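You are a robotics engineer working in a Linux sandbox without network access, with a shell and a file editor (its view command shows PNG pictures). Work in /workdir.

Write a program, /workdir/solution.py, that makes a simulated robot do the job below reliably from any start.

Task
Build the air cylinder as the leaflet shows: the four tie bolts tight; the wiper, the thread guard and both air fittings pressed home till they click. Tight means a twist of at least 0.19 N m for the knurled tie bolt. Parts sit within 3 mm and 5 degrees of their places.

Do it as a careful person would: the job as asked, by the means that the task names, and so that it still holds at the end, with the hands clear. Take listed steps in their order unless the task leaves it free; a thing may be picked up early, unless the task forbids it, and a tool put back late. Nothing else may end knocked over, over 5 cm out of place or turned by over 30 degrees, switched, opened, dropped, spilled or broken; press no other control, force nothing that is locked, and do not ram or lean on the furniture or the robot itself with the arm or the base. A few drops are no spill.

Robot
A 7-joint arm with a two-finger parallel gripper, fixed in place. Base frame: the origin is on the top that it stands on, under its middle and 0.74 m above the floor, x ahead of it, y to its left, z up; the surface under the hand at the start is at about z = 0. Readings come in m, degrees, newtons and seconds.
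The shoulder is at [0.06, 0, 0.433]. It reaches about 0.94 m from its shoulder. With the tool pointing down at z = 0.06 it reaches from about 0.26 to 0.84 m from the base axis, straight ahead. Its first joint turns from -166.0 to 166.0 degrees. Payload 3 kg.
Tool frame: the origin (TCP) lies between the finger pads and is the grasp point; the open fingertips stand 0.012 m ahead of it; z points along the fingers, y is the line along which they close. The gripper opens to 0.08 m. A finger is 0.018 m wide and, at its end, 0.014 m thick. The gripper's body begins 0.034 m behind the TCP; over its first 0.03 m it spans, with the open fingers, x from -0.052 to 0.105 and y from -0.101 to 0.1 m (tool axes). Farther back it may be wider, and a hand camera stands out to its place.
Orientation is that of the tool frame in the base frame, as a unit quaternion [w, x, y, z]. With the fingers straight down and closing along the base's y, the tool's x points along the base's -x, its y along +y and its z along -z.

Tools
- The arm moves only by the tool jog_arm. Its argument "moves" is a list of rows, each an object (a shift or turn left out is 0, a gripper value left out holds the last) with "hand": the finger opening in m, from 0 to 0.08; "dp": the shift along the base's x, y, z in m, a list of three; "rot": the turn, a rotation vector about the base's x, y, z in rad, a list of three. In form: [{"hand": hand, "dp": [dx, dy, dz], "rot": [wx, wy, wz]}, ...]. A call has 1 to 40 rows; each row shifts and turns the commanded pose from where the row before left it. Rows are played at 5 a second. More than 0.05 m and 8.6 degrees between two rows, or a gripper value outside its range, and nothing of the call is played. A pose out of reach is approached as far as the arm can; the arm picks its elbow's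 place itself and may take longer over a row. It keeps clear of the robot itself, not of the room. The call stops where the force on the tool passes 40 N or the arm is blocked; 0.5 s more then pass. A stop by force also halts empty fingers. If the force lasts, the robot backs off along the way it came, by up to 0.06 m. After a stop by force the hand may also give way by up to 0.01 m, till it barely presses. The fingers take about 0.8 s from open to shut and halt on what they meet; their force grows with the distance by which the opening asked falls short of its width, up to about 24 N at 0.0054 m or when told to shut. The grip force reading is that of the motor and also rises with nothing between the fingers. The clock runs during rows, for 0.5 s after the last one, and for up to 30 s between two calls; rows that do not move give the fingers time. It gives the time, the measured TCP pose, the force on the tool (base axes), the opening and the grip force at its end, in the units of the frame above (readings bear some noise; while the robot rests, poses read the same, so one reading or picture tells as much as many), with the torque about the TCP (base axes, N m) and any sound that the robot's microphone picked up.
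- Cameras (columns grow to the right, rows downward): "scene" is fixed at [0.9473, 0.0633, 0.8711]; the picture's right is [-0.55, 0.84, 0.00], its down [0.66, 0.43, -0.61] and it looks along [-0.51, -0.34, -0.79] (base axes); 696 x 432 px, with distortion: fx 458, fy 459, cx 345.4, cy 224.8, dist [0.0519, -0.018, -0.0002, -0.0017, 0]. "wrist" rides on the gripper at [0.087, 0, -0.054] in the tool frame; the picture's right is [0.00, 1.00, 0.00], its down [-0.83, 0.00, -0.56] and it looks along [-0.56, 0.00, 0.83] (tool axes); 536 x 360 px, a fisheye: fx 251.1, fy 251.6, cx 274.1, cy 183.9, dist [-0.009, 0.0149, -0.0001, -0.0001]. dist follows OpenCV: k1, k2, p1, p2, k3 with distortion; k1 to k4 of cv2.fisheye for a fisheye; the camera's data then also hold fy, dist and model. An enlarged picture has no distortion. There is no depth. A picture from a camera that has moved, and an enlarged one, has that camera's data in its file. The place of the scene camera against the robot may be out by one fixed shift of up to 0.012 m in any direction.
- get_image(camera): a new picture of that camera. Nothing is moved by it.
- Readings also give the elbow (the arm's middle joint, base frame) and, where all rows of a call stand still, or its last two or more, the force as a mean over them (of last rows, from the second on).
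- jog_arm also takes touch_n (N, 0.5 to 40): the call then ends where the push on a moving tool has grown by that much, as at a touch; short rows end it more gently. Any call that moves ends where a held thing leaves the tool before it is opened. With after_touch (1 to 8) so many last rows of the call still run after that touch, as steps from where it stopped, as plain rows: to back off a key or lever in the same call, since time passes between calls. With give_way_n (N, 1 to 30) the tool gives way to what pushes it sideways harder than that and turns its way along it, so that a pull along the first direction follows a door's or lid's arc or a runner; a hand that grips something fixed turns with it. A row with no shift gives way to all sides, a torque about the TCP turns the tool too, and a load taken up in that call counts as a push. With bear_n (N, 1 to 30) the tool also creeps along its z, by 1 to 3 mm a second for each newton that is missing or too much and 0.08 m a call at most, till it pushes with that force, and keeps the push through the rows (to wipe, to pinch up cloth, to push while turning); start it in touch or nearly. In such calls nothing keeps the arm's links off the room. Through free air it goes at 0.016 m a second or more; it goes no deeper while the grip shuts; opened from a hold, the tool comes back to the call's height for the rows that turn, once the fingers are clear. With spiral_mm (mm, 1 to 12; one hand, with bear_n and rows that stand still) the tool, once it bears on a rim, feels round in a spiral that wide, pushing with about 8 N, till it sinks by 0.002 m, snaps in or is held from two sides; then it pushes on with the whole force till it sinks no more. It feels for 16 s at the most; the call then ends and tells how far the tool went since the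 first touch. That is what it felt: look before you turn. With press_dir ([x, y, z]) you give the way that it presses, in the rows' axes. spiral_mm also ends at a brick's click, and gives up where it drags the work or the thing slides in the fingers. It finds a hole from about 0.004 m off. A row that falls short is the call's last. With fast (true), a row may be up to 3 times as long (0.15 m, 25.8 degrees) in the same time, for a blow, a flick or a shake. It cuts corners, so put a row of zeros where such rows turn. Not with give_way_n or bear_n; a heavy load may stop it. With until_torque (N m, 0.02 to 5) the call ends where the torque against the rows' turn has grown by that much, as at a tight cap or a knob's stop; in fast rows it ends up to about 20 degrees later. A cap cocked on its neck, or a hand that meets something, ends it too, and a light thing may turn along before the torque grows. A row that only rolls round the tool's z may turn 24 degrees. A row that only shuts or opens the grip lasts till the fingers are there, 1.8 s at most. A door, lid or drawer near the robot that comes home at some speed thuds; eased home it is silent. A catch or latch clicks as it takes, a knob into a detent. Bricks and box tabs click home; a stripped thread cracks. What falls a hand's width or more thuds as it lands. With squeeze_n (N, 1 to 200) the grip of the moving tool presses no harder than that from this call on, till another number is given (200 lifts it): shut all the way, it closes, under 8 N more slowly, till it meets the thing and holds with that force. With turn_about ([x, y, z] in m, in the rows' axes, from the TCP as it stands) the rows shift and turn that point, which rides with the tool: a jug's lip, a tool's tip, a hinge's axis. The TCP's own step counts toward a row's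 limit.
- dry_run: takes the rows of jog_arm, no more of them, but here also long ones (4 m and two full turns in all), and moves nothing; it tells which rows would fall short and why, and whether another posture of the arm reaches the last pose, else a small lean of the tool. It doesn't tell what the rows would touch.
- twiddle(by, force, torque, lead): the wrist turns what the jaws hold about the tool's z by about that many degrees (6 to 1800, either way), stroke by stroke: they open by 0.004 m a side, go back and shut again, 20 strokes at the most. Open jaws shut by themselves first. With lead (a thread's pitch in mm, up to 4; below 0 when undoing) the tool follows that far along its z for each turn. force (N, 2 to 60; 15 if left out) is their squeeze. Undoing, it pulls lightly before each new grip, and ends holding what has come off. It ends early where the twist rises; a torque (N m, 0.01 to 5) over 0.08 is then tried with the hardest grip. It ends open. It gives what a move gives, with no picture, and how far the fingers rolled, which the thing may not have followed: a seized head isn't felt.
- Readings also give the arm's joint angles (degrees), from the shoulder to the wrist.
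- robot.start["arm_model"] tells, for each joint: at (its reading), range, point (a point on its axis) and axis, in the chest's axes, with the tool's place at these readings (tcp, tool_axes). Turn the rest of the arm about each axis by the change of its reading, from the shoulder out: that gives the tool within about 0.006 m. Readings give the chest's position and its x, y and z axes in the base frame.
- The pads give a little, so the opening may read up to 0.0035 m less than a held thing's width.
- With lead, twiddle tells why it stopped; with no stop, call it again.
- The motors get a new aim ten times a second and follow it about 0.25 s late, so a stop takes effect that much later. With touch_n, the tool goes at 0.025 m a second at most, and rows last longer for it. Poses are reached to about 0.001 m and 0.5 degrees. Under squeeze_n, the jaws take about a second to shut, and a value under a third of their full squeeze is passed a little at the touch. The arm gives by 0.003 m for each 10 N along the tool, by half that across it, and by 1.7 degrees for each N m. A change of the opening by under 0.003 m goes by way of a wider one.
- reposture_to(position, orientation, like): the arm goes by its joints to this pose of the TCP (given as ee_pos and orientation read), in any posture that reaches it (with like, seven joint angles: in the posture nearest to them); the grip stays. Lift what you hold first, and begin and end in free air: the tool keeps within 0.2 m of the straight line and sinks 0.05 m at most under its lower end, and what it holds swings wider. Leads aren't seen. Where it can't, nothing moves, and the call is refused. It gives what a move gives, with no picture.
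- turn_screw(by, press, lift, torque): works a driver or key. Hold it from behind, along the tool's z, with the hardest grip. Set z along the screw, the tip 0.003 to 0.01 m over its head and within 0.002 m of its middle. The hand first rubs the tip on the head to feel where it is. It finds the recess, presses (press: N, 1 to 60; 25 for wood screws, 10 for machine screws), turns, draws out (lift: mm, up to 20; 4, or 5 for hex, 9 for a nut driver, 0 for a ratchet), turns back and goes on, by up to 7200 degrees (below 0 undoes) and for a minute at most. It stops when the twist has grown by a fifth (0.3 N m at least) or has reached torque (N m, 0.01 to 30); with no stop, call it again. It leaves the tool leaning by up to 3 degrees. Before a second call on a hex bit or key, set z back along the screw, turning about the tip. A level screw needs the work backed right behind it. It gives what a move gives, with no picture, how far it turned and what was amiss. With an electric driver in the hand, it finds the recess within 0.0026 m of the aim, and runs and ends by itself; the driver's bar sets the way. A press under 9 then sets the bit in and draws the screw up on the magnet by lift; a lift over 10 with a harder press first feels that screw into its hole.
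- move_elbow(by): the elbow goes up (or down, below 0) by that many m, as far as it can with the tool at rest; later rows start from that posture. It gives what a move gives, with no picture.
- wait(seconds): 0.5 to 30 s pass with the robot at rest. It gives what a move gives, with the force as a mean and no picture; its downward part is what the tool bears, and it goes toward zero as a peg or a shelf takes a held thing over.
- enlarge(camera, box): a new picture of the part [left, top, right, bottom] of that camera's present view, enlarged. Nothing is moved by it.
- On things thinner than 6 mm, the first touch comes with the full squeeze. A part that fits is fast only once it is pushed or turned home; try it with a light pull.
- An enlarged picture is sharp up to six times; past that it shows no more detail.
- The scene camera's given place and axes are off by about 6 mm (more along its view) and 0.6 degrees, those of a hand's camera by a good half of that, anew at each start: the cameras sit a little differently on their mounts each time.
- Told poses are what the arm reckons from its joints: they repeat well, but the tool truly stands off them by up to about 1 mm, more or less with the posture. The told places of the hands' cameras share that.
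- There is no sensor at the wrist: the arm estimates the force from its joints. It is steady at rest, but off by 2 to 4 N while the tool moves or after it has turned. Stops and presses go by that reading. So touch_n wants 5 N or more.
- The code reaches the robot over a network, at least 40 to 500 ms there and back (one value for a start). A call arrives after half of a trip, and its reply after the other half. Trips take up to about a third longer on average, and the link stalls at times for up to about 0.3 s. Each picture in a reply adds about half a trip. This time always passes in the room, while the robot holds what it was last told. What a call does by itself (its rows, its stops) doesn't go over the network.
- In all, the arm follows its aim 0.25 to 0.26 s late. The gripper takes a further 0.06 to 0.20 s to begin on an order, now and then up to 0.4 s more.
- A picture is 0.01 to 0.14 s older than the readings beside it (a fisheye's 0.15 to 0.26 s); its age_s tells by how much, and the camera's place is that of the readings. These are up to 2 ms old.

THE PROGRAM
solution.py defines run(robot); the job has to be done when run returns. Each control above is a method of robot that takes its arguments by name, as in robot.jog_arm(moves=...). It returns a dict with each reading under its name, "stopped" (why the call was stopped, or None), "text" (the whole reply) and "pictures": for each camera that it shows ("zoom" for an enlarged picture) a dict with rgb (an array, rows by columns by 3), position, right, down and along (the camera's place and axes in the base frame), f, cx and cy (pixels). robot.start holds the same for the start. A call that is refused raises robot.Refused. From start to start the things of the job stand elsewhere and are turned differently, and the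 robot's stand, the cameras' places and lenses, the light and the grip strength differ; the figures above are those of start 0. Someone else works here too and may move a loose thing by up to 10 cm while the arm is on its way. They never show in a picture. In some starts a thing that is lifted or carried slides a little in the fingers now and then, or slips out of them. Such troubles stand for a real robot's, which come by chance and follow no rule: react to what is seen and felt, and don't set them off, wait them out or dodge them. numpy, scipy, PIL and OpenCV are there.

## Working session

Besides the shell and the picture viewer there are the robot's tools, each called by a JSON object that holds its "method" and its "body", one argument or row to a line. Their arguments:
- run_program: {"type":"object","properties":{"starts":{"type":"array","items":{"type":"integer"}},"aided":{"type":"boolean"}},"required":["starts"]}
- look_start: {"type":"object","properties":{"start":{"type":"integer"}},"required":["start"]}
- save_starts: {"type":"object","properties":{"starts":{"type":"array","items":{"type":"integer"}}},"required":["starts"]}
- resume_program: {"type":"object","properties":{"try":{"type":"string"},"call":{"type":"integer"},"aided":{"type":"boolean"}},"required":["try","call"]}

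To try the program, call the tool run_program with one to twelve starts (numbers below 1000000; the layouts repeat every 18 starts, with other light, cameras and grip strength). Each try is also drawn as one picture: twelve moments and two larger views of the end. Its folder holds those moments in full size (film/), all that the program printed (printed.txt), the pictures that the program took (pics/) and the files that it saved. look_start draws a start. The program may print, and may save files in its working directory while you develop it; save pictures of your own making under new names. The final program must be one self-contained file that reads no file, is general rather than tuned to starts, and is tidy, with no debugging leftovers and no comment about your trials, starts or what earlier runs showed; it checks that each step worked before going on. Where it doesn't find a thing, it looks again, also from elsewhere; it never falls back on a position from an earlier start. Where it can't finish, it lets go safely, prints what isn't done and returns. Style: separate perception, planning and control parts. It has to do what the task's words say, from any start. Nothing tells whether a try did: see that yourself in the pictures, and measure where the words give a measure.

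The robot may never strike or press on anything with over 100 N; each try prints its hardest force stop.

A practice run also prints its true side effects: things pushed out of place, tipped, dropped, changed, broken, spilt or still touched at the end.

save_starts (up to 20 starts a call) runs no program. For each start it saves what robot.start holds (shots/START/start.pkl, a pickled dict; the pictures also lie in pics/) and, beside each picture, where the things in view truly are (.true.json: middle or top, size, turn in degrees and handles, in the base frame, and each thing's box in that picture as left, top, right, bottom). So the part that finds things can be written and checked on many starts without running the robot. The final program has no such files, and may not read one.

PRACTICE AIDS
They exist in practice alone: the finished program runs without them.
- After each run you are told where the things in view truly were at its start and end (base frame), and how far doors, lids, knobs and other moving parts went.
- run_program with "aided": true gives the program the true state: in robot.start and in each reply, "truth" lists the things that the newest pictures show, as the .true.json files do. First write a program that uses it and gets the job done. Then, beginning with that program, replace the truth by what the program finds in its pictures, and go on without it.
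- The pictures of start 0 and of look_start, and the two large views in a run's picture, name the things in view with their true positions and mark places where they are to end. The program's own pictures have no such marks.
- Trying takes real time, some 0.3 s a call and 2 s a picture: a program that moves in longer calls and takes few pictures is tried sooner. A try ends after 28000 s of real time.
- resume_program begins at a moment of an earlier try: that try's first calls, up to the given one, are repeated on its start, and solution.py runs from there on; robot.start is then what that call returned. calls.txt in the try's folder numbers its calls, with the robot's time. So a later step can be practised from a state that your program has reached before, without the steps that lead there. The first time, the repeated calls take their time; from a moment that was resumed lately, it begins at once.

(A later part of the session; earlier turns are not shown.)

View /workdir/pics/a.png

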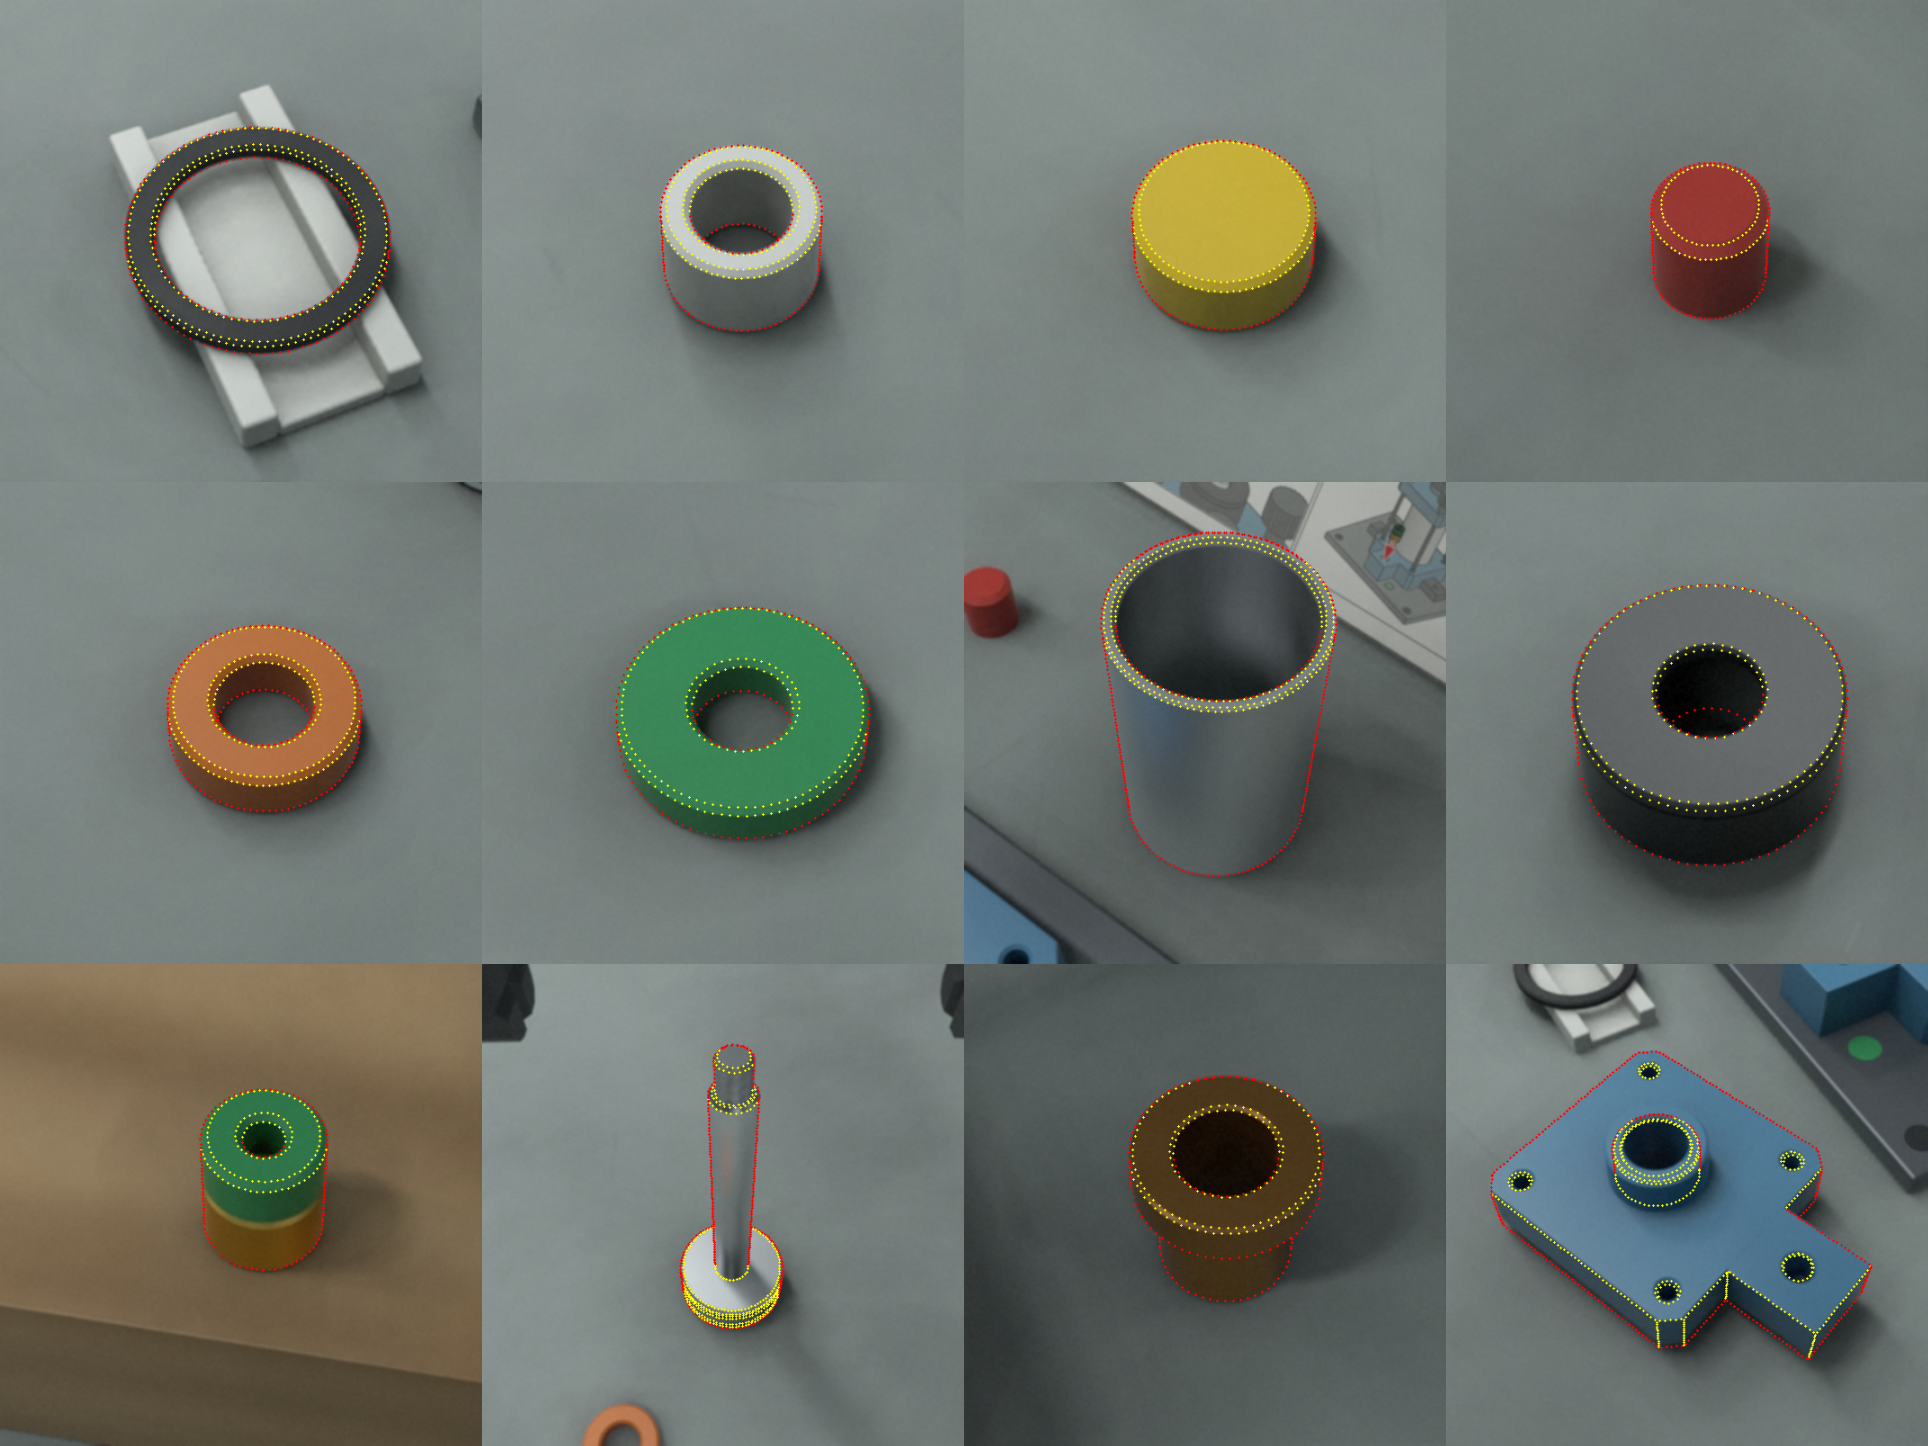

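```bash
cd /workdir && ls -la . src dev runs && wc -l src/*.py dev/*.py && cat src/a_head.py src/b_shapes.py
```

```text
.:
total 44
drwxr-xr-x  8 agent agent  4096 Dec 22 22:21 .
drwxr-xr-x 22 root  root   4096 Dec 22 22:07 ..
drwxr-xr-x  2 agent agent  4096 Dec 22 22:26 dev
drwxr-xr-x  2 agent agent  4096 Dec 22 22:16 pics
drwxr-xr-x 13 agent agent  4096 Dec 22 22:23 runs
drwxr-xr-x 20 agent agent  4096 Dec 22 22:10 shots
-rw-r--r--  1 agent agent 11451 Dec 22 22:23 solution.py
drwxr-xr-x  2 agent agent  4096 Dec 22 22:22 src
drwxr-xr-x  3 agent agent  4096 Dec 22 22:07 start0

dev:
total 68
drwxr-xr-x 2 agent agent 4096 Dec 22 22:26 .
drwxr-xr-x 8 agent agent 4096 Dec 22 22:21 ..
-rw-r--r-- 1 agent agent 2746 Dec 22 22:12 base.py
-rw-r--r-- 1 agent agent 1158 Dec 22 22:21 c1.py
-rw-r--r-- 1 agent agent  359 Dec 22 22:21 c2.py
-rw-r--r-- 1 agent agent 1881 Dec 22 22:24 c3.py
-rw-r--r-- 1 agent agent 1174 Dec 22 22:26 c4.py
-rw-r--r-- 1 agent agent 3309 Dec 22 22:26 c5.py
-rw-r--r-- 1 agent agent  932 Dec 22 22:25 cal.pkl
-rw-r--r-- 1 agent agent  434 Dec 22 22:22 k1.py
-rw-r--r-- 1 agent agent 1888 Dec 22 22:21 lib.py
-rw-r--r-- 1 agent agent  618 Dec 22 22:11 mont.py
-rw-r--r-- 1 agent agent  856 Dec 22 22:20 orth.py
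-rw-r--r-- 1 agent agent 1734 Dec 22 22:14 t1.py
-rw-r--r-- 1 agent agent 1425 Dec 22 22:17 t2.py
-rw-r--r-- 1 agent agent 2358 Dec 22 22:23 t3.py
-rw-r--r-- 1 agent agent  460 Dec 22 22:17 util.py

runs:
total 52
drwxr-xr-x 13 agent agent 4096 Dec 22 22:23 .
drwxr-xr-x  8 agent agent 4096 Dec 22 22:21 ..
drwxr-xr-x  3 agent agent 4096 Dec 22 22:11 002_start1
drwxr-xr-x  4 agent agent 4096 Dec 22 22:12 003_start0
drwxr-xr-x  4 agent agent 4096 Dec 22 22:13 004_start1
drwxr-xr-x  4 agent agent 4096 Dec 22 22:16 005_start0
drwxr-xr-x  4 agent agent 4096 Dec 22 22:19 006_start0
drwxr-xr-x  4 agent agent 4096 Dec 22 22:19 006_start18
drwxr-xr-x  4 agent agent 4096 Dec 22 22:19 006_start36
drwxr-xr-x  4 agent agent 4096 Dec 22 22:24 007_start0
drwxr-xr-x  4 agent agent 4096 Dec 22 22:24 007_start18
drwxr-xr-x  4 agent agent 4096 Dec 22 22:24 007_start36
drwxr-xr-x  4 agent agent 4096 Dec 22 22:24 007_start54

src:
total 32
drwxr-xr-x 2 agent agent 4096 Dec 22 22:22 .
drwxr-xr-x 8 agent agent 4096 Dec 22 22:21 ..
-rw-r--r-- 1 agent agent 2814 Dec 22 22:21 a_head.py
-rw-r--r-- 1 agent agent 7007 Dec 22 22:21 b_shapes.py
-rw-r--r-- 1 agent agent 7425 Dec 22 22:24 d_view.py
-rw-r--r-- 1 agent agent 3073 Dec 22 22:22 g_kin.py
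  104 src/a_head.py
  148 src/b_shapes.py
  148 src/d_view.py
   62 src/g_kin.py
   55 dev/base.py
   17 dev/c1.py
    8 dev/c2.py
   38 dev/c3.py
   19 dev/c4.py
   28 dev/c5.py
   10 dev/k1.py
   43 dev/lib.py
   12 dev/mont.py
   19 dev/orth.py
   34 dev/t1.py
   28 dev/t2.py
   34 dev/t3.py
   11 dev/util.py
  818 total
"""Builds the air cylinder of the leaflet with a 7-joint arm, a parallel gripper and a wrist camera.

The file has five parts: geometry helpers, the models of the parts, perception, planning and
control, and at the end the job itself. Poses are 4 x 4 matrices in the robot's base frame.
Lengths are in metres and angles in degrees, but the drawings of the parts are in millimetres.
"""
import itertools
from dataclasses import dataclass, field

import cv2
import numpy as np
from scipy import ndimage, signal
from scipy.spatial.transform import Rotation

# ======================================================================================
# Geometry
# ======================================================================================

MM = 1e-3
UP = np.array([0.0, 0.0, 1.0])


def unit(v):
    v = np.asarray(v, float)
    return v / np.maximum(np.linalg.norm(v, axis=-1, keepdims=True), 1e-12)


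def norm(v):
    return float(np.linalg.norm(v))


def wrap(angle):
    return (angle + 180.0) % 360.0 - 180.0


def frame(axes=None, origin=(0.0, 0.0, 0.0)):
    pose = np.eye(4)
    if axes is not None:
        pose[:3, :3] = axes
    pose[:3, 3] = origin
    return pose


def turn(axis, angle):
    """The rotation matrix for a turn about 'x', 'y' or 'z'."""
    c, s = np.cos(np.radians(angle)), np.sin(np.radians(angle))
    i, j = {"x": (1, 2), "y": (2, 0), "z": (0, 1)}[axis]
    axes = np.eye(3)
    axes[i, i], axes[i, j], axes[j, i], axes[j, j] = c, -s, s, c
    return axes


def from_rotvec(vector):
    return cv2.Rodrigues(np.asarray(vector, float))[0]


def to_rotvec(axes):
    return Rotation.from_matrix(axes).as_rotvec()


def inverse(pose):
    return frame(pose[:3, :3].T, -pose[:3, :3].T @ pose[:3, 3])


def apply(pose, points):
    return np.asarray(points, float) @ pose[:3, :3].T + pose[:3, 3]


def shifted(pose, shift):
    return frame(pose[:3, :3], pose[:3, 3] + shift)


def raised(pose, height):
    return shifted(pose, height * UP)


def at_height(pose, z):
    return raised(pose, z - pose[2, 3])


def nudged(pose, change, pivot=(0.0, 0.0, 0.0)):
    """The pose shifted by change[:3] and turned by change[3:] about its own point pivot."""
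    rotation, centre = from_rotvec(change[3:]), apply(pose, pivot)
    return frame(rotation @ pose[:3, :3], centre + rotation @ (pose[:3, 3] - centre) + change[:3])


def heading(pose):
    return float(np.degrees(np.arctan2(pose[1, 0], pose[0, 0])))


def tilt(pose):
    return float(np.degrees(np.arccos(np.clip(pose[2, 2], -1.0, 1.0))))


def angle_between(a, b):
    return float(np.degrees(norm(to_rotvec(a[:3, :3] @ b[:3, :3].T))))


def aligning(a, b):
    """The smallest rotation that takes the direction a to b."""
    axis = np.cross(a, b)
    return from_rotvec(unit(axis) * np.arctan2(norm(axis), np.dot(a, b)))


# ======================================================================================
# Models: the shapes of the things on the bench
# ======================================================================================

class Area:
    """A polygon (mm) with a quick test for points that lie well inside it."""

    def __init__(self, corners):
        corners = np.asarray(corners, float)
        self.cell = max(0.05, np.sqrt(np.prod(np.ptp(corners, axis=0))) / 1000)
        self.origin = corners.min(0) - 3 * self.cell
        cells = (corners - self.origin) / self.cell
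        mask = np.zeros(cells.max(0).astype(int)[::-1] + 5, np.uint8)
        cv2.fillPoly(mask, [np.round(cells).astype(np.int32)], 1)
        self.mask = cv2.erode(mask, np.ones((5, 5), np.uint8)) > 0

    def contains(self, a, b):
        rows, cols = self.mask.shape
        col = np.clip((a - self.origin[0]) / self.cell + 0.5, 0, cols - 1).astype(np.int32)
        row = np.clip((b - self.origin[1]) / self.cell + 0.5, 0, rows - 1).astype(np.int32)
        return self.mask[row, col]


def line_samples(a, b, spacing):
    """Rows of point and tangent along a straight edge."""
    a, b = np.asarray(a, float), np.asarray(b, float)
    count = int(round(norm(b - a) / spacing))
    steps = (np.arange(count)[:, None] + 0.5) / max(count, 1)
    return np.c_[a + steps * (b - a), np.tile(unit(b - a), (count, 1))]


class Lathe:
    """A solid of revolution about an upright axis, given by its outline of (radius, height)."""

    def __init__(self, outline, centre=(0.0, 0.0)):
        self.outline = np.array(outline, float)
        self.centre = np.array([*centre, 0.0])
        self.area = Area([(r if r > 0 else -1.0, z) for r, z in outline])

    def contains(self, points):
        radius = np.hypot(points[..., 0] - self.centre[0], points[..., 1] - self.centre[1])
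        return self.area.contains(radius, points[..., 2])

    def edges(self, spacing, eye=None):
        """Its circles and, when an eye is given, its flanks as seen from there."""
        rows = []
        for r, z in self.outline[self.outline[:, 0] > 0]:
            a = np.linspace(0, 2 * np.pi, max(12, int(2 * np.pi * r / spacing)), endpoint=False)
            rows.append(np.c_[r * np.cos(a), r * np.sin(a), z + 0 * a, -np.sin(a), np.cos(a), 0 * a])
        if eye is not None:
            x, y, height = eye - self.centre
            for (r0, z0), (r1, z1) in zip(self.outline[:-1], self.outline[1:]):
                if z1 - z0 < spacing / 2 or min(r0, r1) <= 0:
                    continue
                cosine = (r0 + (r1 - r0) * (height - z0) / (z1 - z0)) / max(np.hypot(x, y), 1e-6)
                for side in (-1, 1) if abs(cosine) < 1 else ():
                    a = np.arctan2(y, x) + side * np.arccos(cosine)
                    c, s = np.cos(a), np.sin(a)
                    rows.append(line_samples((r0 * c, r0 * s, z0), (r1 * c, r1 * s, z1), spacing))
        return np.vstack(rows) + np.r_[self.centre, 0, 0, 0]


class Prism:
    """An upright prism over a polygon."""

    def __init__(self, corners, bottom, top):
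        self.corners, self.bottom, self.top = np.array(corners, float), bottom, top
        self.area = Area(corners)

    def contains(self, points):
        level = (points[..., 2] > self.bottom + 0.1) & (points[..., 2] < self.top - 0.1)
        return level & self.area.contains(points[..., 0], points[..., 1])

    def edges(self, spacing, eye=None):
        rows = []
        for a, b in zip(self.corners, np.roll(self.corners, -1, axis=0)):
            rows += [line_samples((*a, z), (*b, z), spacing) for z in (self.bottom, self.top)]
            rows.append(line_samples((*a, self.bottom), (*a, self.top), spacing))
        return np.vstack(rows)


class Shape:
    """Solids less bores; tells which of its edges an eye can see."""

    SIGHT_STEPS = np.r_[0.3 * 1.35 ** np.arange(10), np.arange(6.0, 60.0, 2.0), np.arange(60.0, 190.0, 3.0)]

    def __init__(self, *solids, bores=()):
        self.solids, self.bores = solids, bores
        corners = np.vstack([solid.edges(2.0)[:, :3] for solid in solids])
        self.low, self.high = corners.min(0), corners.max(0)
        self.middle = (self.low + self.high) / 2 * MM
        self.reach = float(np.linalg.norm(corners * MM - self.middle, axis=1).max())
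        self.radius = float(np.hypot(corners[:, 0], corners[:, 1]).max()) * MM
        self.height = float(self.high[2]) * MM
        self.steps = self.SIGHT_STEPS[self.SIGHT_STEPS < 2 * self.reach / MM]

    def contains(self, points):
        near = np.all((points > self.low) & (points < self.high), axis=-1)
        chosen = points[near]
        inside = np.any([solid.contains(chosen) for solid in self.solids], axis=0)
        for bore in self.bores:
            inside[inside] = ~bore.contains(chosen[inside])
        near[near] = inside
        return near

    def visible_edges(self, eye, spacing):
        """Points and tangents of the edges seen from eye, and which of them are outlines."""
        eye, spacing = eye / MM, spacing / MM
        rows = [solid.edges(spacing, eye) for solid in self.solids]
        for bore in self.bores:
            rims = bore.edges(spacing)
            rows.append(rims[rims[:, 2] < bore.outline[:, 1].max()])
        rows = np.vstack(rows)
        sight = unit(eye - rows[:, :3])
        seen = ~self.contains(rows[:, None, :3] + sight[:, None] * self.steps[:, None]).any(1)
        rows, sight = rows[seen], sight[seen]
        outline = ~self.contains(rows[:, None, :3] - sight[:, None] * self.steps[:7, None]).any(1)
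        return rows[:, :3] * MM, rows[:, 3:], outline

    def hides(self, eye, points):
        """Which of the points lie behind this shape as seen from eye (all in its own frame)."""
        sight = unit(eye - points)
        closest = np.einsum("ij,ij->i", self.middle - points, sight)
        hidden = np.linalg.norm(points + sight * closest[:, None] - self.middle, axis=1) < self.reach
        along = closest[hidden, None] + np.arange(-self.reach, self.reach, 1.5 * MM)
        probes = points[hidden, None] + sight[hidden, None] * along[..., None]
        hidden[hidden] = (self.contains(probes / MM) & (along > 0)).any(1)
        return hidden


def box(x0, x1, y0, y1, bottom, top):
    return Prism([(x0, y0), (x1, y0), (x1, y1), (x0, y1)], bottom, top)


def tube(outer, inner, height, bevel):
    """A ring with bevelled rims, or a disc if inner is 0."""
    outside = [(outer - bevel, 0), (outer, bevel), (outer, height - bevel), (outer - bevel, height)]
    if not inner:
        return Lathe([(0, 0), *outside, (0, height)])
    return Lathe([(inner + bevel, 0), *outside, (inner + bevel, height), (inner, height - bevel), (inner, bevel)])


def drilling(centre, radius, bevel, top, bottom):
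    """A countersunk hole into a face at the height top."""
    rim = radius + bevel
    return Lathe([(0, bottom), (radius, bottom), (radius, top - bevel), (rim, top), (rim, top + 1), (0, top + 1)], centre)
```

```bash
cd /workdir && cat src/d_view.py src/g_kin.py
```

```text
# ======================================================================================
# Perception
# ======================================================================================

class View:
    """An undistorted picture with its camera's pose, and the things known to block the sight."""

    def __init__(self, picture, pose, blockers=()):
        self.rgb = cv2.GaussianBlur(np.asarray(picture["rgb"], np.float32), (0, 0), 0.8)
        self.size = np.array(self.rgb.shape[1::-1])
        self.focal, self.centre = picture["f"], np.array([picture["cx"], picture["cy"]])
        self.pose, self.blockers = pose, list(blockers)
        even = 4.6 * (self.rgb + 5.0) ** 0.8
        self.slopes = [cv2.Sobel(even, -1, *order, scale=1 / 8) for order in ((1, 0), (0, 1))]

    @property
    def eye(self):
        return self.pose[:3, 3]

    def project(self, points):
        local = (np.asarray(points) - self.eye) @ self.pose[:3, :3]
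        return self.focal * local[..., :2] / np.maximum(local[..., 2:], 1e-4) + self.centre

    def on_level(self, pixel, z):
        ray = self.pose[:3, :3] @ np.r_[(np.asarray(pixel) - self.centre) / self.focal, 1.0]
        return self.eye + ray * (z - self.eye[2]) / min(ray[2], -1e-3)

    def pixel_size(self, point):
        return max(float((point - self.eye) @ self.pose[:3, 2]), 0.02) / self.focal

    def covers(self, pixels, margin=3):
        return np.all((pixels > margin) & (pixels < self.size - 1 - margin), axis=-1)

    def sees(self, points, blockers=()):
        seen = self.covers(self.project(points))
        for shape, pose in [*self.blockers, *blockers]:
            back = inverse(pose)
            seen[seen] = ~shape.hides(apply(back, self.eye), apply(back, points[seen]))
        return seen

    @staticmethod
    def sample(image, pixels):
        return cv2.remap(image, np.float32(pixels), None, cv2.INTER_LINEAR, borderMode=cv2.BORDER_REPLICATE)

    def colours(self, points):
        return self.sample(self.rgb, self.project(points)[None])[0]

    def contrast(self, pixels, normals):
        """How strong an edge runs at pixels (n, m, 2) across the normals (n, 2)."""
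        gx, gy = (self.sample(slope, pixels) for slope in self.slopes)
        nx, ny = np.float32(normals.T[:, :, None, None])
        across, along = gx * nx + gy * ny, gx * ny - gy * nx
        return np.sqrt(np.maximum((across * across - 3 * along * along).sum(-1), 0)) * self.covers(pixels, 1)


def edge_weight(contrast):
    """Near 1 for a clear edge, near 0 for grain."""
    return contrast ** 2 / (contrast ** 2 + 6.0 ** 2)


class Trace:
    """The edges of a shape as one view should show them, and their match with that view."""

    def __init__(self, view, shape, pose, blockers=(), count=60):
        spacing = max(2 * np.pi * min(shape.reach, 0.025) / count, 2 * view.pixel_size(pose[:3, 3]))
        points, tangents, outline = shape.visible_edges(apply(inverse(pose), view.eye), spacing)
        seen = view.sees(apply(pose, points), blockers)
        self.view, self.share = view, float(seen.mean())
        self.points, self.tangents = points[seen], tangents[seen]
        self.weights = np.where(outline[seen], 1.0, 0.4)

    def lay_out(self, pose):
        """The edge points in the room and in the picture, and the edges' normals there."""
        points = apply(pose, self.points)
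        pixels = self.view.project(points)
        along = unit(self.view.project(apply(pose, self.points + 1e-4 * self.tangents)) - pixels)
        return points, pixels, np.c_[-along[:, 1], along[:, 0]]

    def match(self, pose, window):
        """For each edge point: where it is, how its picture moves across the edge when it is
        shifted, how far off (px) the nearest edge in the picture lies, and how good that is."""
        points, pixels, normals = self.lay_out(pose)
        offsets = np.arange(-np.ceil(2.5 * window) - 1, np.ceil(2.5 * window) + 2)
        contrast = self.view.contrast(pixels[:, None] + normals[:, None] * offsets[:, None], normals)
        left, mid, right = contrast[:, :-2], contrast[:, 1:-1], contrast[:, 2:]
        peak = (mid > left) & (mid >= right)
        where = offsets[1:-1] + peak * 0.5 * (right - left) / np.maximum(2 * mid - left - right, 1e-6)
        nearness = peak * np.exp(-0.5 * (where / window) ** 2)
        best = np.arange(len(points)), np.argmax(nearness * mid / (mid + 20.0), axis=1)
        moved = self.view.project(points[:, None] + 1e-5 * np.eye(3)) - pixels[:, None]
        slope = np.einsum("nij,nj->ni", moved, normals) / 1e-5
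        return points, slope, where[best], nearness[best] * edge_weight(mid[best])

    def scores(self, pose, shifts):
        """The share of the edges that the picture bears out, for each shift of the pose."""
        points, _, normals = self.lay_out(pose)
        contrast = self.view.contrast(self.view.project(points[:, None] + shifts), normals)
        return self.weights @ edge_weight(contrast) / self.weights.sum()


@dataclass
class Fit:
    pose: np.ndarray
    support: float = 0.0
    share: float = 0.0


def refine(views, shape, pose, freedom, blockers=(), pivot=(0, 0, 0), windows=(3, 2, 1.5, 1, 1), prior=None):
    """Draws the shape's edges onto those of the views. freedom is a 6 x n matrix whose columns
    are the shifts and turns (about pivot) by which the pose may plausibly differ from prior."""
    traces = [Trace(view, shape, pose, blockers, 100) for view in views]
    traces = [trace for trace in traces if len(trace.points) >= 8]
    if not traces:
        return Fit(pose)
    prior = pose if prior is None else prior
    change = np.r_[apply(pose, pivot) - apply(prior, pivot), to_rotvec(pose[:3, :3] @ prior[:3, :3].T)]
    amounts = np.linalg.lstsq(freedom, change, rcond=None)[0]
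    for window in np.repeat(windows, 2):
        matrix, vector = np.eye(len(amounts)), -amounts
        for trace in traces:
            points, slope, offset, quality = trace.match(pose, window)
            jacobian = np.c_[slope, np.cross(points - apply(pose, pivot), slope)] @ freedom
            weighted = jacobian.T * (quality * trace.weights * 0.5)
            matrix, vector = matrix + weighted @ jacobian, vector + weighted @ offset
        step = np.linalg.solve(matrix, vector)
        amounts, pose = amounts + step, nudged(pose, freedom @ step, pivot)
    borne = sum(trace.match(pose, 1.3)[3] @ trace.weights for trace in traces)
    return Fit(pose, borne / sum(trace.weights.sum() for trace in traces), max(trace.share for trace in traces))


def freedom_of(shift=(0, 0, 0), angle=(0, 0, 0), axes=np.eye(3)):
    """The freedom to shift (m) along and to turn (degrees) about the given axes."""
    spread = np.r_[shift, np.radians(angle)]
    return (np.kron(np.eye(2), axes) * spread)[:, spread > 0]


def slide(view, shape, pose, reach, axes=np.eye(3)[:2], blockers=()):
    """The shift of the pose, by up to reach along two axes, that fits the view best."""
    trace = Trace(view, shape, pose, blockers, 40)
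    if len(trace.points) < 8:
        return Fit(pose)
    count = int(min(np.ceil(reach / (1.5 * view.pixel_size(apply(pose, shape.middle)))), 30))
    steps = np.linspace(-reach, reach, 2 * count + 1)
    shifts = np.stack(np.meshgrid(steps, steps), -1).reshape(-1, 2) @ axes
    scores = trace.scores(pose, shifts)
    return Fit(shifted(pose, shifts[np.argmax(scores)]), float(scores.max()), trace.share)


# ======================================================================================
# Planning
# ======================================================================================

TOOL_DOWN = np.diag([-1.0, 1.0, -1.0])


def tool_pose(point, yaw, pitch=0.0):
    """The tool at point. Its camera looks toward yaw, and the fingers lean that way by pitch."""
    return frame(turn("z", yaw) @ turn("y", -pitch) @ TOOL_DOWN, point)


def tool_yaw(pose):
    return float(np.degrees(np.arctan2(-pose[0, 1], pose[1, 1])))


class Kinematics:
    """The arm as robot.start describes it."""

    def __init__(self, start):
        model, chest = start["arm_model"], np.array(start["chest position"])
        self.zero, self.limits = np.array(model["at"]), np.array(model["range"])
        self.points, self.axes = np.array(model["point"]) + chest, unit(model["axis"])
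        self.tool = frame(Rotation.from_quat(np.roll(start["orientation"], -1)).as_matrix(), model["tcp"] + chest)
        self.shoulder = self.points[0]

    def bearing(self, point):
        return float(np.degrees(np.arctan2(point[1] - self.shoulder[1], point[0] - self.shoulder[0])))

    def distance(self, point):
        return norm((np.asarray(point) - self.shoulder)[:2])

    def forward(self, joints):
        """The tool's pose, and a point and the direction of each joint's axis."""
        rotation, shift, points, axes = np.eye(3), np.zeros(3), [], []
        for point, axis, angle in zip(self.points, self.axes, np.radians(joints - self.zero)):
            points.append(rotation @ point + shift)
            axes.append(rotation @ axis)
            rotation = rotation @ from_rotvec(axis * angle)
            shift = points[-1] - rotation @ point
        return frame(rotation, shift) @ self.tool, np.array(points), np.array(axes)

    def solve(self, pose, margin=3.0, seed=None):
        """Joint angles for the pose with the elbow upright, or None if it is out of reach."""
        low, high = self.limits[:, 0] + margin, self.limits[:, 1] - margin
        if seed is None:
            bearing, middle = self.bearing(pose[:3, 3] - 0.2 * pose[:3, 2]), self.limits[6].mean()
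            seed = [bearing, 25, 0, 125, 0, 30, middle + wrap(bearing - tool_yaw(pose) - middle)]
        joints = np.clip(seed, low, high)
        for step in range(40):
            tool, points, axes = self.forward(joints)
            miss = np.r_[pose[:3, 3] - tool[:3, 3], 0.3 * cv2.Rodrigues(pose[:3, :3] @ tool[:3, :3].T)[0][:, 0]]
            if step > 6 and norm(miss) < 2e-4:
                return joints
            jacobian = np.c_[np.cross(axes, tool[:3, 3] - points), 0.3 * axes].T
            upright = np.array([0, 0, 1.0, 0, 0.3, 0, 0]) * (2e-3 if step < 7 else 0.0)
            matrix = jacobian.T @ jacobian + np.diag(upright + 2e-5 + 0.01 * norm(miss))
            change = np.degrees(np.linalg.solve(matrix, jacobian.T @ miss - upright * np.radians(joints)))
            joints = np.clip(joints + change * min(1.0, 30.0 / (np.abs(change).max() + 1e-9)), low, high)
        return None
```

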